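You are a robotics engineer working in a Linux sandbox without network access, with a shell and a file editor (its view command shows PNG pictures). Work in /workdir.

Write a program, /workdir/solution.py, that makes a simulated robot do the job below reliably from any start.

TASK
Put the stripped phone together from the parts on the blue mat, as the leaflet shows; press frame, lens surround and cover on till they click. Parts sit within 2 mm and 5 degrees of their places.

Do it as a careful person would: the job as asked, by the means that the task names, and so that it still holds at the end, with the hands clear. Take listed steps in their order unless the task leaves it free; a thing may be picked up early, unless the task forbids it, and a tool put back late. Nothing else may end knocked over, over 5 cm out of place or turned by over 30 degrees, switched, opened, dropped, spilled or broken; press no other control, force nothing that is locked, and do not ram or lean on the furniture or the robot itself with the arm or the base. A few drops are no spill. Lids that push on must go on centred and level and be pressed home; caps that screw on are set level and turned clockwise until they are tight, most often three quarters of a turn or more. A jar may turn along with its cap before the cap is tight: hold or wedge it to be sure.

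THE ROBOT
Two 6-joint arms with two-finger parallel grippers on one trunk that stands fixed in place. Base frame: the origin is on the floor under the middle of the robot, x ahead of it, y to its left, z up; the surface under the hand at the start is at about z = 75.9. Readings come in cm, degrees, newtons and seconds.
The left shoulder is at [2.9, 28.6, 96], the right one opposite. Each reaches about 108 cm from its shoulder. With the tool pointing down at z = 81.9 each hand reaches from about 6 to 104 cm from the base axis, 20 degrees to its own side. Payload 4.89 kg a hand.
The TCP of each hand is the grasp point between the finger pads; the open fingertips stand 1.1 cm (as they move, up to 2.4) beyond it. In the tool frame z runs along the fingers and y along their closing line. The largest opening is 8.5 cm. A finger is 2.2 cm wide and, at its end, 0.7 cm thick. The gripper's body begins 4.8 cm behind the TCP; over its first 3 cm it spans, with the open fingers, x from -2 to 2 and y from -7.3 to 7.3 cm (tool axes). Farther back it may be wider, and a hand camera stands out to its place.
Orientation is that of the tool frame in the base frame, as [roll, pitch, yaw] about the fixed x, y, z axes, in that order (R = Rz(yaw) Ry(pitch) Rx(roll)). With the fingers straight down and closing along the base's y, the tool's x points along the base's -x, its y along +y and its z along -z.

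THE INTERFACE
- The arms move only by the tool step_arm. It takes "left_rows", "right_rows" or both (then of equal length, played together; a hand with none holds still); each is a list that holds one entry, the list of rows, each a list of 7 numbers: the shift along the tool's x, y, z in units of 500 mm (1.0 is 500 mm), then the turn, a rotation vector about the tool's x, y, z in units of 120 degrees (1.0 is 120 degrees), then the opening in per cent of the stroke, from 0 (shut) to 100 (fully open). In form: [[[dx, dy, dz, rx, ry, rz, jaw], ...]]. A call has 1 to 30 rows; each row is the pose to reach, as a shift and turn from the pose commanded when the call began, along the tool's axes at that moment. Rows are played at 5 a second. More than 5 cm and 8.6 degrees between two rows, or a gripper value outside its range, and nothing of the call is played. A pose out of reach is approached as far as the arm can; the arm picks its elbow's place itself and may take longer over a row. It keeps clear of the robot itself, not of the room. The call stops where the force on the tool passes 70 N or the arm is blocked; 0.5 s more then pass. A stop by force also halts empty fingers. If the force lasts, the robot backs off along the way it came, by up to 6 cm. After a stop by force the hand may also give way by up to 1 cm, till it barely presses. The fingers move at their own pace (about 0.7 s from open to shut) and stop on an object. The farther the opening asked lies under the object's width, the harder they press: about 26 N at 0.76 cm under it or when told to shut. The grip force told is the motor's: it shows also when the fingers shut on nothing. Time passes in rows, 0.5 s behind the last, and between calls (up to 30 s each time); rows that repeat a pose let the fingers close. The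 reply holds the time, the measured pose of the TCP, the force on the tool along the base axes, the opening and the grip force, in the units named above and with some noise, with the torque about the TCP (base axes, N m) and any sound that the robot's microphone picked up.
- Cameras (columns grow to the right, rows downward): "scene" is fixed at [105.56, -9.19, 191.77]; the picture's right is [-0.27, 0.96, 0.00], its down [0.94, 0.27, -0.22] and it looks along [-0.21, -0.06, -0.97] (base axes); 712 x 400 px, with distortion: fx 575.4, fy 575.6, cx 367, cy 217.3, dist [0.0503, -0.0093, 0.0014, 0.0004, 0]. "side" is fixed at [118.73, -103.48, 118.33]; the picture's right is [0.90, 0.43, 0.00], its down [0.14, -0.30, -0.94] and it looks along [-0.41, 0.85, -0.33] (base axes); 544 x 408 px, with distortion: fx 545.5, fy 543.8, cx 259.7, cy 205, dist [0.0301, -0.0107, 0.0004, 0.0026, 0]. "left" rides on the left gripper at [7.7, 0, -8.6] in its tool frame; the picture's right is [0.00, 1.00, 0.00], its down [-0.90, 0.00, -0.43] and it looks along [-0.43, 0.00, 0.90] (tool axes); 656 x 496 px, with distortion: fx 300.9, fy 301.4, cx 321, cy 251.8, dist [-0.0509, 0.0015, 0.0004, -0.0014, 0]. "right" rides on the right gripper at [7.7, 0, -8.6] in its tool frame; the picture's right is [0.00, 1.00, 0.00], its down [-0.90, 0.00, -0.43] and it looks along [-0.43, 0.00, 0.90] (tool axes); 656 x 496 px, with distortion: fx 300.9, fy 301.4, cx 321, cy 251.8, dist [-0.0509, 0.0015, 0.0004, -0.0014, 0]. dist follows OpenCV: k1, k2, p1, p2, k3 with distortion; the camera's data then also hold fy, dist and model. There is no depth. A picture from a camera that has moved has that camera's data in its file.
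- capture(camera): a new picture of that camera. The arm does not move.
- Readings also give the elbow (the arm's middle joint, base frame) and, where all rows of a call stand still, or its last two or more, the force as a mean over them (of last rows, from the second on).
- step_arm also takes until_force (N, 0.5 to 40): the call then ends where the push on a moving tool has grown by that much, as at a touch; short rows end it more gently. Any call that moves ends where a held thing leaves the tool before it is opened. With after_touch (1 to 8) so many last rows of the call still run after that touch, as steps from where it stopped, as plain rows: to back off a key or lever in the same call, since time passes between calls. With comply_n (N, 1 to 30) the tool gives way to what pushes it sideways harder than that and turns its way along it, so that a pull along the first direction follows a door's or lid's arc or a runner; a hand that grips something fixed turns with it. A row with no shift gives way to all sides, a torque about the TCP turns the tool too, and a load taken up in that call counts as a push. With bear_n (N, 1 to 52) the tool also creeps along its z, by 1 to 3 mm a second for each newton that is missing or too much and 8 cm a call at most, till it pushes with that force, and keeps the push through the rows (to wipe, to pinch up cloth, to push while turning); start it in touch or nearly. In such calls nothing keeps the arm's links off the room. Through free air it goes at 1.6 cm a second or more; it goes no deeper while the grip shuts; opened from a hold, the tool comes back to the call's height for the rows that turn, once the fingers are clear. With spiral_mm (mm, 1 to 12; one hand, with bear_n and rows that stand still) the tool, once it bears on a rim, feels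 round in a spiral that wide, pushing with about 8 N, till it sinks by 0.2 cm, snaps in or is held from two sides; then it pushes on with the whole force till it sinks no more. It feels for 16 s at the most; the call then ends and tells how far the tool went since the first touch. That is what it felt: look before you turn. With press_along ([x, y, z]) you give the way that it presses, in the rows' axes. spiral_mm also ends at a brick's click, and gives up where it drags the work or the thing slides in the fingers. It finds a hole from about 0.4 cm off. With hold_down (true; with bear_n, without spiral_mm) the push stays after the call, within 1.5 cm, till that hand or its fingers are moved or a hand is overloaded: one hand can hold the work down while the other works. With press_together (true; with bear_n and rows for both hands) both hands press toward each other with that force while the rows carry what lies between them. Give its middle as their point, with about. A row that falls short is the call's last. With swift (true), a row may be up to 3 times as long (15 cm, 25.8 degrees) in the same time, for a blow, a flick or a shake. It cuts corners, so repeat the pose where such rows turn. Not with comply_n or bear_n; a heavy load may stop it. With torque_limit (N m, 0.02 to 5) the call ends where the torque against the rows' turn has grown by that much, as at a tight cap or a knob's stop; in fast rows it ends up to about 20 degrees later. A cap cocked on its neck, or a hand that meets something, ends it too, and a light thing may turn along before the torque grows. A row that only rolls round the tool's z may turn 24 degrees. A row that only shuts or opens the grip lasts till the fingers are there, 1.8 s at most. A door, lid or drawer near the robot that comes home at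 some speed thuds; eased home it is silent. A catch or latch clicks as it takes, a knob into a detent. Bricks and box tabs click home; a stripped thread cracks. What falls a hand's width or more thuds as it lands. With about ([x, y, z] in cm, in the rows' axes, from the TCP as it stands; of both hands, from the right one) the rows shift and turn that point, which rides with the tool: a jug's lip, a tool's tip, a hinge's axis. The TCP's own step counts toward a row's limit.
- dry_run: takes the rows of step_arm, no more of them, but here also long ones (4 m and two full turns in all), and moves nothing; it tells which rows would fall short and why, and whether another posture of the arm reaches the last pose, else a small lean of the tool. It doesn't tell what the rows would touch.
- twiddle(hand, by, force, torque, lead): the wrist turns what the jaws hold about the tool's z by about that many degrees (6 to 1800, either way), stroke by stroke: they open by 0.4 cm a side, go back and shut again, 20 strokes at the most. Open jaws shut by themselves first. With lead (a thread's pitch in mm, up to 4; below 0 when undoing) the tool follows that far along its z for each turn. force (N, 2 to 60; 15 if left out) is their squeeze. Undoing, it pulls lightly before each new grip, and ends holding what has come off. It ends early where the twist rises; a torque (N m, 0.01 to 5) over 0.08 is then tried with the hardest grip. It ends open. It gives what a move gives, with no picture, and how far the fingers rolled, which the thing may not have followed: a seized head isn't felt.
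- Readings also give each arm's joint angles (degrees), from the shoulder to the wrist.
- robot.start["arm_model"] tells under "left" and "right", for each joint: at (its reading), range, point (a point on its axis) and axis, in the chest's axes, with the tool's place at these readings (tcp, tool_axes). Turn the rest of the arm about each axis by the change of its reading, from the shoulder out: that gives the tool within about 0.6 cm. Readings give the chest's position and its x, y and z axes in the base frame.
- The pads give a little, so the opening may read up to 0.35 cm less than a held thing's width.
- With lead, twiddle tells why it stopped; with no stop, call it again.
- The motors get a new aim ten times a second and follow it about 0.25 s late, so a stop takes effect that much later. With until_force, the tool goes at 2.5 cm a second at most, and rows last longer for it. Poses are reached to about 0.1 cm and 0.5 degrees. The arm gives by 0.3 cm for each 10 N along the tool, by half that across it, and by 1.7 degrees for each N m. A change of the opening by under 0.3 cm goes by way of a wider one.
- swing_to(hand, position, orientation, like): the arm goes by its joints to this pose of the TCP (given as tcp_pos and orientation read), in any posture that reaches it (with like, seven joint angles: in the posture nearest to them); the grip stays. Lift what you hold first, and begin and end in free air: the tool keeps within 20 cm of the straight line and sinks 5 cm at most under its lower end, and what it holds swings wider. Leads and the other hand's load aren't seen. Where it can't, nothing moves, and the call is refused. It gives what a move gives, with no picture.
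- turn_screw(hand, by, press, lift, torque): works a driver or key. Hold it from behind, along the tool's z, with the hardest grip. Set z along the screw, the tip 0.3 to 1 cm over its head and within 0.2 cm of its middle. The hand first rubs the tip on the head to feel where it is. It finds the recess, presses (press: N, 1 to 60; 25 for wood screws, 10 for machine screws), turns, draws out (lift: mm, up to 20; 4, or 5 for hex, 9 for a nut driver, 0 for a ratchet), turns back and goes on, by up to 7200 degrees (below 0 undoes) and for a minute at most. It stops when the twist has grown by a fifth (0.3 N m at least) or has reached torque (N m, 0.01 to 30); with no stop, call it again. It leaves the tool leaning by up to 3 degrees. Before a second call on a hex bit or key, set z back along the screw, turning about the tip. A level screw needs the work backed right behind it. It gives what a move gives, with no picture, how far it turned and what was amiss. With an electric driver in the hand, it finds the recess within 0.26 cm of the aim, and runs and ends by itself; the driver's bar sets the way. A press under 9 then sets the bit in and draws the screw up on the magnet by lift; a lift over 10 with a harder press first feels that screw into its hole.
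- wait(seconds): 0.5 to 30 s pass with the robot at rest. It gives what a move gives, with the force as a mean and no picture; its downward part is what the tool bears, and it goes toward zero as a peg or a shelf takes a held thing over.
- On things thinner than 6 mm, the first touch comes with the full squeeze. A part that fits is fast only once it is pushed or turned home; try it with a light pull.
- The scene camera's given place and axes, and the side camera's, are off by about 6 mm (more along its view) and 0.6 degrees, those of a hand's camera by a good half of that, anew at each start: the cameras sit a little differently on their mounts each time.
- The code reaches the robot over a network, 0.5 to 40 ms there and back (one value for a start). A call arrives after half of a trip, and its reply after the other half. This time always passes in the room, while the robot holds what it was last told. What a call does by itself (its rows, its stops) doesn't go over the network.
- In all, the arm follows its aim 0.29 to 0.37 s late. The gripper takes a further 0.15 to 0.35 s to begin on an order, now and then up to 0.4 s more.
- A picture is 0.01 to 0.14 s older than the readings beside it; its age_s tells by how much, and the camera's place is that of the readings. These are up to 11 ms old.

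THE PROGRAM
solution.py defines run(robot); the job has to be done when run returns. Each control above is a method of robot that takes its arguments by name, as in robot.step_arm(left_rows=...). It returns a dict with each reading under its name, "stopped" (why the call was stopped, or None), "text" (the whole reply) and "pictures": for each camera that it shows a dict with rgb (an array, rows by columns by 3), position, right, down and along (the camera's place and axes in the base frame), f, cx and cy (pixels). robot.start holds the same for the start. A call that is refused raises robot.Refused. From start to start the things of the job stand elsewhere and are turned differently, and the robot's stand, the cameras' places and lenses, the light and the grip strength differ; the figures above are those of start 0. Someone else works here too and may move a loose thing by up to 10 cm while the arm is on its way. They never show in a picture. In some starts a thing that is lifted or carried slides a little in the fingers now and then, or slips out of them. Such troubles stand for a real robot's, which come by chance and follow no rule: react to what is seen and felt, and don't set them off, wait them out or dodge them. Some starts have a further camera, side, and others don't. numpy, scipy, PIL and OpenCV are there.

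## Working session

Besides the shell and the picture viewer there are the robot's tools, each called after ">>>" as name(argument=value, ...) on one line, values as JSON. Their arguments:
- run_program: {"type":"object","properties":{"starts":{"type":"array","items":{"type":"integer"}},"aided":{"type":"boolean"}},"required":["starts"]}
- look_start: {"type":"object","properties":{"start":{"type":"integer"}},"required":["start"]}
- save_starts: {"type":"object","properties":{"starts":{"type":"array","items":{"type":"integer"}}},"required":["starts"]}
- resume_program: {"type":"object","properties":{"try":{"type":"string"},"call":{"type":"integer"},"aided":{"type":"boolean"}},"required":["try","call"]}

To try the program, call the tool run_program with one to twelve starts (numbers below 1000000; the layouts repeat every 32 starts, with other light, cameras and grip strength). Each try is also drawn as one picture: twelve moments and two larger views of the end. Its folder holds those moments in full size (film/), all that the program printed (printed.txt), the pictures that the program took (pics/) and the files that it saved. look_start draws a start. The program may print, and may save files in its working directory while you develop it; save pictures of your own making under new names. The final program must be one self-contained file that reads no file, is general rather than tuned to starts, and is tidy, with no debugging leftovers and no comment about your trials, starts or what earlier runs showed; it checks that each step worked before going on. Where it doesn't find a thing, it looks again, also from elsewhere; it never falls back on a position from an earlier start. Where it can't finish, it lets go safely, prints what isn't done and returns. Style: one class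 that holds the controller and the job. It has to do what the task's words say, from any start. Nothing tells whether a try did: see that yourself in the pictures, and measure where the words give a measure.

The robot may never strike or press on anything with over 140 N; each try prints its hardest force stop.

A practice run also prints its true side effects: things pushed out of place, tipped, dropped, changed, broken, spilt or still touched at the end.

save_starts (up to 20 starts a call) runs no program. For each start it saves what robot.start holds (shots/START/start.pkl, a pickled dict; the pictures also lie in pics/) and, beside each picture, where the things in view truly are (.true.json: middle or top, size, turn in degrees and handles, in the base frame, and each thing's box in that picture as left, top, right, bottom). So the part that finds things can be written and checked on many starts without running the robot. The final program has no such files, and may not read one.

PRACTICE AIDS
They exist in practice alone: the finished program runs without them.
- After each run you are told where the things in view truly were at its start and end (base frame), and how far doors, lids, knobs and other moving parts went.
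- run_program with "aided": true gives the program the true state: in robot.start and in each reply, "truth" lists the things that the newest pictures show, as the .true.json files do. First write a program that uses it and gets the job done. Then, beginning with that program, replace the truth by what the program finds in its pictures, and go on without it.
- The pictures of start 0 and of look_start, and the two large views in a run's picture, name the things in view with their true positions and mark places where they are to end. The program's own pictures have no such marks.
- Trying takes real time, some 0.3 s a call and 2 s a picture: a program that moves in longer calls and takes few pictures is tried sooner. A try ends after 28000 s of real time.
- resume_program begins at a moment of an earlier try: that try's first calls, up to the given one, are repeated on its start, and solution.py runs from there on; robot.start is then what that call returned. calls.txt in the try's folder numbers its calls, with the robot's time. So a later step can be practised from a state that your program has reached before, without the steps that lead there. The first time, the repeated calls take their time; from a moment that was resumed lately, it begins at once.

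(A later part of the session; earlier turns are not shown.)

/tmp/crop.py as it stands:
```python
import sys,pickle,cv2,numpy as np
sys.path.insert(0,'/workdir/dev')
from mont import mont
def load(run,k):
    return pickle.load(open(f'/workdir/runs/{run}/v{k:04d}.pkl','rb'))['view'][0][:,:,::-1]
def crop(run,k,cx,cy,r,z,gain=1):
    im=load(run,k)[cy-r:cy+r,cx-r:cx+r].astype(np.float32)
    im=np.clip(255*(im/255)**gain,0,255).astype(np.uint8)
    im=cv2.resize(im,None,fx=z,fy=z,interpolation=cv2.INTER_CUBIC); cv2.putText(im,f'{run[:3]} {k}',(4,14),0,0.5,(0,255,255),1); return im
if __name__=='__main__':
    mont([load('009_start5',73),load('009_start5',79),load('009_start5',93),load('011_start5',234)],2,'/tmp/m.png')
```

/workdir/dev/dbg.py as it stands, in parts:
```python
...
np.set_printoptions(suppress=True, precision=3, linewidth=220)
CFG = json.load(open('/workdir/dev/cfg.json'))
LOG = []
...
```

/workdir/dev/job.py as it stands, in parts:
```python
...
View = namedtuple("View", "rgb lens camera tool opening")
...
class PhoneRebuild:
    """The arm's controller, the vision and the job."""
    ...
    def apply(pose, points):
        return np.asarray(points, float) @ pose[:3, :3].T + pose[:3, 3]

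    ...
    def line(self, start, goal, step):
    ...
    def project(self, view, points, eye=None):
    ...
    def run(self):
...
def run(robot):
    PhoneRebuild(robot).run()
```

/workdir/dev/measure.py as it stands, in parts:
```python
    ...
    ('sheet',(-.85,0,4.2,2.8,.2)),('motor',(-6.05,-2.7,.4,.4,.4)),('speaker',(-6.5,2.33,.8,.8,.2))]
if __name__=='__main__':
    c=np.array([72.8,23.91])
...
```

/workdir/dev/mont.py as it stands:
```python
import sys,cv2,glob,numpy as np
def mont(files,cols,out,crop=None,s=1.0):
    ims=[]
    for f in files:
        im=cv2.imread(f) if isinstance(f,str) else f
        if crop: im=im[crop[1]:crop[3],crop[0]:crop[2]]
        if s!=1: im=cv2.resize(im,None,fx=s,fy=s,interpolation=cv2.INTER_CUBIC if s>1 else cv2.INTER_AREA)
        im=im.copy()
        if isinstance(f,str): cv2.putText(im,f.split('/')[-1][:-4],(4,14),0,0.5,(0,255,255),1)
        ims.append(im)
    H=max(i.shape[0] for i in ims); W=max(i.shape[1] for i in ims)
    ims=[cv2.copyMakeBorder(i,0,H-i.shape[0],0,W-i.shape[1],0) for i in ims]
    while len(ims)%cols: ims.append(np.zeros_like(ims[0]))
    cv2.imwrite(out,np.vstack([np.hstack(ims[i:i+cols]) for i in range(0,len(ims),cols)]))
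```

```bash
cd /workdir; grep -h TEXT runs/011_start5/log.txt | cut -c1-250; sed -n '/INSTALL inner frame/,$p' runs/011_start5/log.txt | cut -c1-190
```

```text
  [246] TEXT stopped in row 8 (left hand): the held thing left the tool; the commanded pose is now the measured one stopped in row 8 (left hand): the held thing left the tool; the commanded pose is now the measured one
  [289] TEXT None heard: snap
  [318] TEXT None heard: snap
  [325] TEXT None heard: pop
  [326] TEXT None heard: snap
  [347] TEXT stopped in row 12 (left hand): the held thing left the tool; the commanded pose is now the measured one stopped in row 12 (left hand): the held thing left the tool; the commanded pose is now the measured one
[268] === INSTALL inner frame t 436.5
[270]  fit chassis v270 n=1 share=0.98 [ 0.079 -0.013  0.     0.    -0.    -0.089] moved [ 0.011  0.026 -0.    -0.    -0.     0.033]
[270] measure chassis -> True
[272]  search inner frame 0.66@[-0.  12.9  0. ] 0.25@[-3.9 12.9  0. ] 0.18@[ 3.9 12.6  0. ]
[272]  fit inner frame v272 n=1 share=0.80 [ 0.018 12.815 -0.82  -0.     0.    -0.016] moved [ 0.02  -0.065  0.     0.    -0.    -0.027]
[274]  fit inner frame v274 n=2 share=0.86 [-0.007 12.813 -0.811 -0.     0.    -0.026] moved [-0.025 -0.003  0.009  0.    -0.    -0.01 ]
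[274]  fit inner frame v274 n=2 share=0.86 [-0.007 12.813 -0.82  -0.     0.    -0.03 ] moved [-0.     0.     0.    -0.    -0.    -0.004]
[274] inspect inner frame -> [72.797 36.719 77.323 -0.    -0.    -0.042]
[280]  settle x4 err [-0.056 -0.015 -0.02 ] [ 0.2   -0.    -0.242] F=0.0
[281]  grip 6.95 -> 7.61 g=23.1 F=[-0.12, 0.15, -0.16] tips=-0.576
[282] pick inner frame -> [  -0.056    0.       1.671    0.    -180.      -0.   ]
[284]      TRUTH inner frame ([72.8, 24.0, 79.9], -90.0, 0, [79.6, 80.3])
[284]   fit inner frame v284 n=1 share=0.89 [-0.093 -0.023  1.503 -0.296 -0.048  0.047] moved [ 0.006 -0.008 -0.016  0.001  0.043 -0.145]
[284]  check_hold inner frame -> [  -0.062   -0.008    1.686    0.228 -179.957    0.001]
[288]  settle x4 err [-0.059  0.046 -0.036] [ 0.199  0.042 -0.156] F=-0.3
  [289] TEXT None heard: snap
[289]  settle x1 err [-0.029  0.026  0.154] [ 0.299 -0.158 -0.156] F=5.2
[290]  grip 8.21 -> 8.25 g=0.0 F=[-0.11, -0.05, 0.17] tips=0.474
[291] put_in inner frame -> None
[294]     TRUTH logic board ([78.6, 23.9, 78.4], -90.0, 0, [78.2, 78.5])
[294]     TRUTH large camera ([79.5, 25.9, 78.4], -91.0, 0, [78.2, 78.6])
[294]     TRUTH small camera ([77.7, 26.0, 78.4], -90.0, 0, [78.2, 78.6])
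[294]     TRUTH socket board ([66.3, 23.6, 78.4], -90.0, 0, [78.1, 78.6])
[294]     TRUTH phone loudspeaker ([66.3, 26.3, 78.4], -90.0, 0, [78.1, 78.6])
[294]     TRUTH inner frame ([72.9, 24.0, 78.4], -90.0, 0, [78.1, 78.8])
[294]     TRUTH phone chassis ([72.9, 24.0, 78.2], -90.0, 0, [77.9, 78.5])
[294]  fit inner frame v294 n=1 share=0.70 [ 0.038 -0.015 -0.1    0.    -0.     0.033] moved [-0.04  -0.002  0.    -0.    -0.     0.122]
[294] measure inner frame -> True
[296]  feel(25) x1 tips=0.513 at [ 5.216 -0.551] [-7.37, 3.29, 22.84] clicks 0
[299]  feel(25) x1 tips=0.493 at [-6.624 -0.013] [-6.72, 1.54, 25.29] clicks 0
[299] press inner frame -> -0.03697984903825102
[302]     TRUTH logic board ([78.6, 23.9, 78.3], -90.0, 0, [78.1, 78.5])
[302]     TRUTH large camera ([79.5, 25.9, 78.4], -91.0, 0, [78.1, 78.6])
[302]     TRUTH small camera ([77.7, 25.9, 78.4], -90.0, 0, [78.1, 78.6])
[302]     TRUTH socket board ([66.3, 23.6, 78.3], -90.0, 0, [78.1, 78.6])
[302]     TRUTH phone loudspeaker ([66.3, 26.3, 78.3], -90.0, 0, [78.1, 78.6])
[302]     TRUTH inner frame ([72.9, 24.0, 78.4], -90.0, 0, [78.1, 78.7])
[302]     TRUTH phone chassis ([72.9, 24.0, 78.2], -90.0, 0, [77.9, 78.4])
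[302]  fit inner frame v302 n=1 share=0.76 [ 0.052 -0.036 -0.1    0.    -0.     0.006] moved [ 0.014 -0.021  0.     0.    -0.    -0.027]
[302] measure inner frame -> True
[302] === INSTALL lens surround t 485.0
[304]  fit inner frame v304 n=1 share=0.92 [ 0.078 -0.036 -0.1    0.    -0.    -0.032] moved [ 0.026  0.     0.    -0.    -0.    -0.038]
[304] measure inner frame -> True
[306]  search lens surround 0.74@[ -4.5 -20.8   0. ] 0.16@[  -2.8  -20.6 -165.2] 0.15@[ -6.  -20.8 177.6]
[306]  fit lens surround v306 n=1 share=0.90 [ -4.446 -20.804  -0.82   -0.      0.      0.119] moved [ 0.006 -0.053 -0.     0.    -0.     0.107]
[308]  fit lens surround v308 n=2 share=0.87 [ -4.443 -20.808  -0.844  -0.      0.      0.018] moved [ 0.003 -0.004 -0.024  0.    -0.    -0.101]
[308]  fit lens surround v308 n=2 share=0.88 [ -4.457 -20.806  -0.82   -0.      0.      0.068] moved [-0.014  0.002 -0.     0.    -0.     0.05 ]
[308] inspect lens surround -> [68.34   3.101 77.322  0.    -0.     0.056]
[310]  settle x1 err [-0.013 -0.066  0.021] [ 0.3   -0.1   -0.043] F=-0.1
[311]  grip 1.95 -> 2.63 g=22.5 F=[0.1, 0.15, -0.13] tips=-0.698
[312] pick lens surround -> [ -0.009   0.      2.498  -0.    180.      0.   ]
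[314]      TRUTH lens surround ([78.5, 25.9, 80.1], -90.0, 2, [79.8, 80.4])
[314]   fit lens surround v314 n=1 share=0.79 [ 5.764  1.915  1.712 -0.336 -0.155  0.102] moved [ 0.04  -0.023  0.003  0.    -0.013 -0.041]
[314]  check_hold lens surround -> [ -0.048  -0.023   2.495  -0.065 179.987  -0.001]
[317]  settle x3 err [-0.051  0.017 -0.013] [ 0.3   -0.113 -0.102] F=-0.0
  [318] TEXT None heard: snap
[318]  settle x1 err [-0.011  0.017  0.107] [ 0.1   -0.113 -0.102] F=1.8
[319]  grip 3.23 -> 3.21 g=0.1 F=[-0.2, -0.16, 1.82] tips=0.539
[320] put_in lens surround -> None
[323]     TRUTH large camera ([79.4, 25.9, 78.4], -91.0, 0, [78.1, 78.6])
[323]     TRUTH phone loudspeaker ([66.2, 26.3, 78.3], -90.0, 0, [78.1, 78.6])
[323]     TRUTH vibration motor ([66.7, 21.3, 78.3], -91.0, 0, [78.1, 78.5])
[323]     TRUTH inner frame ([72.8, 23.9, 78.4], -90.0, 0, [78.1, 78.7])
[323]     TRUTH lens surround ([78.6, 25.9, 78.8], -90.0, 0, [78.6, 79.1])
[323]     TRUTH phone chassis ([72.8, 23.9, 78.2], -90.0, 0, [77.9, 78.4])
[323]  fit lens surround v323 n=1 share=0.94 [ 5.75   1.958  0.42   0.    -0.     0.086] moved [-0.074 -0.003  0.     0.    -0.     0.118]
[323] measure lens surround -> True
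  [325] TEXT None heard: pop
[325]  feel(25) x1 tips=0.811 at [5.826 1.941] [-5.65, 0.16, 23.57] clicks 0
[325] press lens surround -> -0.04892700034503378
  [326] TEXT None heard: snap
[328]     TRUTH large camera ([79.5, 25.9, 78.4], -91.0, 0, [78.1, 78.6])
[328]     TRUTH phone loudspeaker ([66.3, 26.3, 78.3], -90.0, 0, [78.1, 78.6])
[328]     TRUTH vibration motor ([66.8, 21.3, 78.3], -91.0, 0, [78.1, 78.5])
[328]     TRUTH inner frame ([72.9, 24.0, 78.4], -90.0, 0, [78.1, 78.7])
[328]     TRUTH phone chassis ([72.9, 24.0, 78.2], -90.0, 0, [77.9, 78.4])
[328]  fit lens surround v328 n=1 share=0.94 [ 5.816  1.958  0.42   0.    -0.    -0.019] moved [ 0.066  0.     0.    -0.    -0.    -0.105]
[328] measure lens surround -> True
[328] === INSTALL cover t 523.1
[330]  fit inner frame v330 n=1 share=0.77 [ 0.024 -0.042 -0.1    0.    -0.    -0.139] moved [-0.053 -0.006  0.     0.     0.    -0.107]
[330] measure inner frame -> True
[332]  search cover 0.69@[ 2.  24.3  0. ] 0.31@[-2.2 24.3  0. ] 0.22@[  6.2  28.5 -88. ]
[332]  fit cover v332 n=1 share=0.90 [ 1.802 24.307 -0.82  -0.     0.    -0.001] moved [-0.157  0.027  0.     0.    -0.    -0.013]
[334]  fit cover v334 n=2 share=0.97 [ 1.819 24.303 -0.799 -0.     0.     0.009] moved [ 0.017 -0.004  0.021  0.    -0.     0.01 ]
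[334]  fit cover v334 n=2 share=0.96 [ 1.819 24.306 -0.82  -0.     0.    -0.006] moved [ 0.     0.003  0.     0.    -0.    -0.015]
[334] inspect cover -> [74.625 48.211 77.323  0.    -0.    -0.018]
[344]  settle x8 err [0.032 0.004 0.005] [ 0.2   -0.1   -0.118] F=-0.1
[345]  grip 6.79 -> 7.41 g=22.7 F=[-0.04, 0.1, 0.06] tips=-0.935
[346] pick cover -> [   0.034    0.       1.37    -0.    -180.      -0.   ]
  [347] TEXT stopped in row 12 (left hand): the held thing left the tool; the commanded pose is now the measured one stopped in row 12 (left hand): the held thing left the tool; the commande
[348]      TRUTH teal phone cover ([72.7, 25.7, 79.0], -97.0, 2, [78.7, 79.3])
[348]   fit cover v348 n=1 share=0.32 [ 0.026  1.473  2.739 -0.207 -0.099  0.469] moved [ 0.018 -0.018  0.005 -0.004  0.096  0.368]
[348]  check_hold cover -> None
[354]  settle x6 err [-0.02  -0.048  0.182] [-0.7    0.102 -0.35 ] F=4.5
[363]  settle x9 err [0.02  0.012 0.362] [-0.7    0.102 -0.35 ] F=8.4
[364]  grip 7.41 -> 7.46 g=0.1 F=[-0.16, 0.13, 0.44] tips=0.873
[365] put_in cover -> None
[368]     TRUTH vibration motor ([66.8, 21.2, 78.3], -91.0, 0, [78.1, 78.5])
[368]     TRUTH phone battery ([70.5, 12.4, 77.5], -89.0, 0, [77.3, 77.7])
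[368]     TRUTH inner frame ([72.9, 23.9, 78.4], -90.0, 0, [78.1, 78.7])
[368]     TRUTH teal phone cover ([72.8, 25.6, 79.0], -97.0, 2, [78.7, 79.3])
[368]     TRUTH phone chassis ([72.9, 23.9, 78.2], -90.0, 0, [77.9, 78.4])
[368]  fit cover v368 n=1 share=0.48 [-0.022 -0.131  0.52   0.    -0.    -0.068] moved [-0.046 -0.089 -0.     0.     0.     0.071]
[368] measure cover -> True
[370]  feel(25) x1 tips=0.848 at [0.046 0.1  ] [-7.25, -0.59, 28.29] clicks 0
[373]  feel(25) x1 tips=0.778 at [ 5.446 -1.299] [-7.27, 1.27, 25.49] clicks 0
[376]  feel(25) x1 tips=0.688 at [-5.954  0.079] [-4.47, -0.04, 25.77] clicks 0
[376] press cover -> 0.21715438718039992
[379]     TRUTH vibration motor ([66.8, 21.3, 78.3], -91.0, 0, [78.1, 78.5])
[379]     TRUTH teal phone cover ([72.7, 25.7, 79.0], -97.0, 2, [78.7, 79.3])
[379]  fit cover v379 n=1 share=0.47 [ 0.014 -0.117  0.52   0.    -0.    -0.103] moved [ 0.037  0.015 -0.     0.     0.    -0.035]
[379] measure cover -> True
```

```bash
cd /workdir; cat > /tmp/c3.py <<'EOF'
exec(open('/tmp/crop.py').read().split("if __name__")[0])
mont([load('011_start5',k) for k in (270,330,332,348)],2,'/tmp/m.png')
EOF
python3 /tmp/c3.py
```

```text
(no output)
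```

View /tmp/m.png

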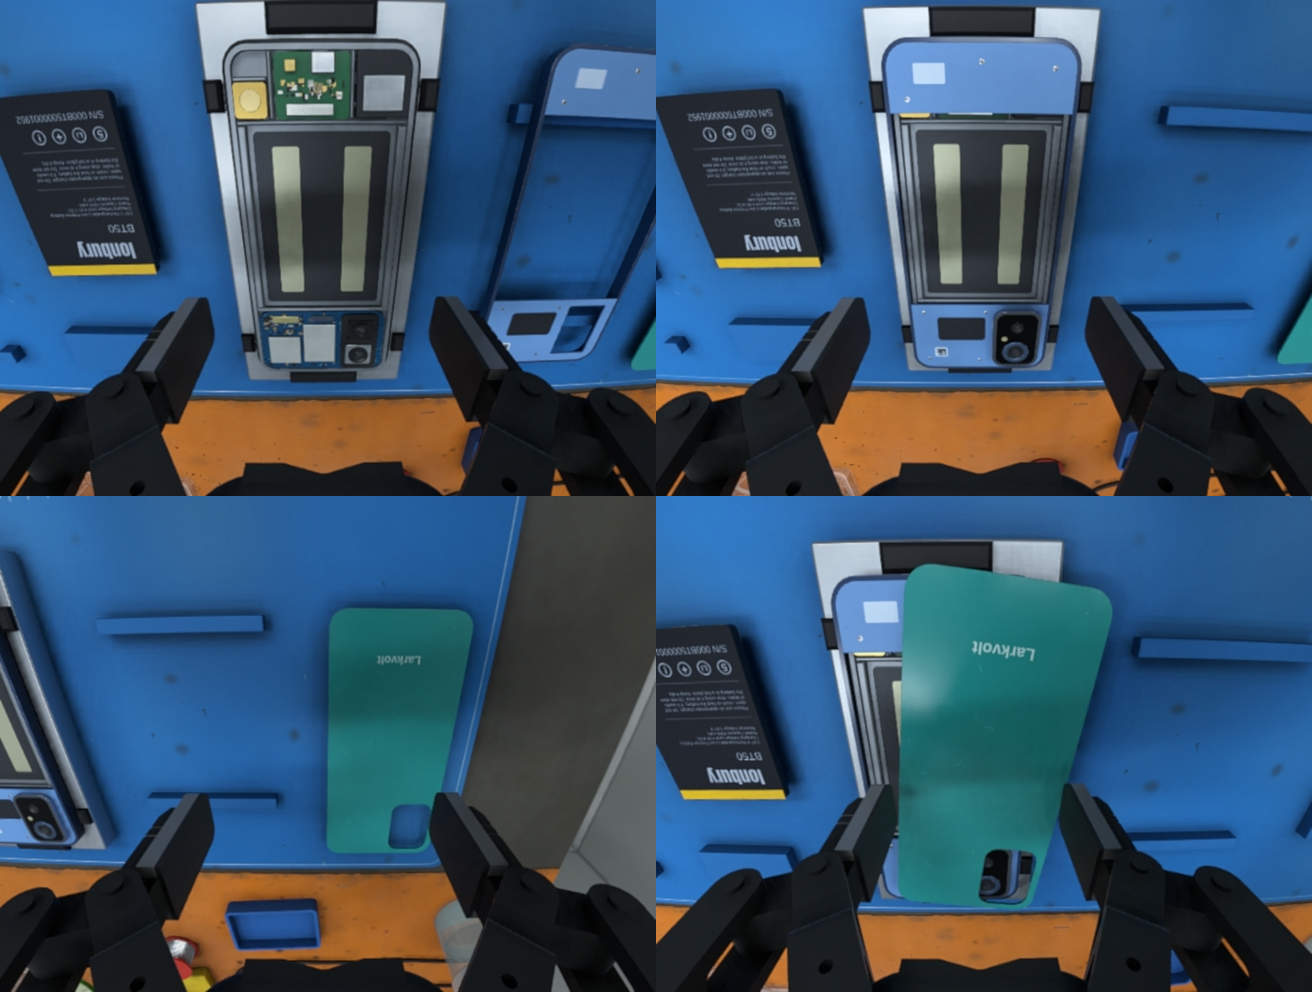

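```bash
cd /workdir; cat > /tmp/rect.py <<'EOF'
import sys,pickle,types,cv2,numpy as np
sys.path.insert(0,'/workdir/dev')
from job import *
def loadJ(run,k):
    d=pickle.load(open(f'/workdir/runs/{run}/v{k:04d}.pkl','rb'))
    s=int(run.split('start')[1])%32
    J=PhoneRebuild(types.SimpleNamespace(start=pickle.load(open(f'/workdir/shots/{s}/start.pkl','rb'))))
    J.__dict__.update(d['state']); v=d['view']
    return J,View(v[0].astype(np.float32),*v[1:])
def rect(run,k,z,x0,x1,y0,y1,s=0.025):
    J,v=loadJ(run,k)
    X,Y=np.meshgrid(np.arange(x0,x1,s),np.arange(y0,y1,s),indexing='ij')
    P=J.apply(J.mat,np.dstack([X,Y,np.full(X.shape,z)]))
    im=cv2.remap(v.rgb,J.project(v,P).astype(np.float32),None,cv2.INTER_CUBIC).clip(0,255).astype(np.uint8)[:,:,::-1].copy()
    for x in range(int(x0),int(x1)+1):
        cv2.line(im,(0,int((x-x0)/s)),(12,int((x-x0)/s)),(0,255,255),1); cv2.putText(im,str(x),(14,int((x-x0)/s)+4),0,0.35,(0,255,255),1)
    for y in range(int(y0),int(y1)+1):
        cv2.line(im,(int((y-y0)/s),0),(int((y-y0)/s),12),(0,255,255),1); cv2.putText(im,str(y),(int((y-y0)/s)-6,24),0,0.35,(0,255,255),1)
    return im
if __name__=='__main__':
    from mont import mont
    mont([rect('011_start5',332,-0.82,-10,10,6,20),rect('011_start5',348,-0.82,-10,10,6,20),rect('011_start5',306,-0.82,-8,12,-29,-9)],3,'/tmp/m.png')
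EOF
python3 /tmp/rect.py
```

```text
(no output)
```

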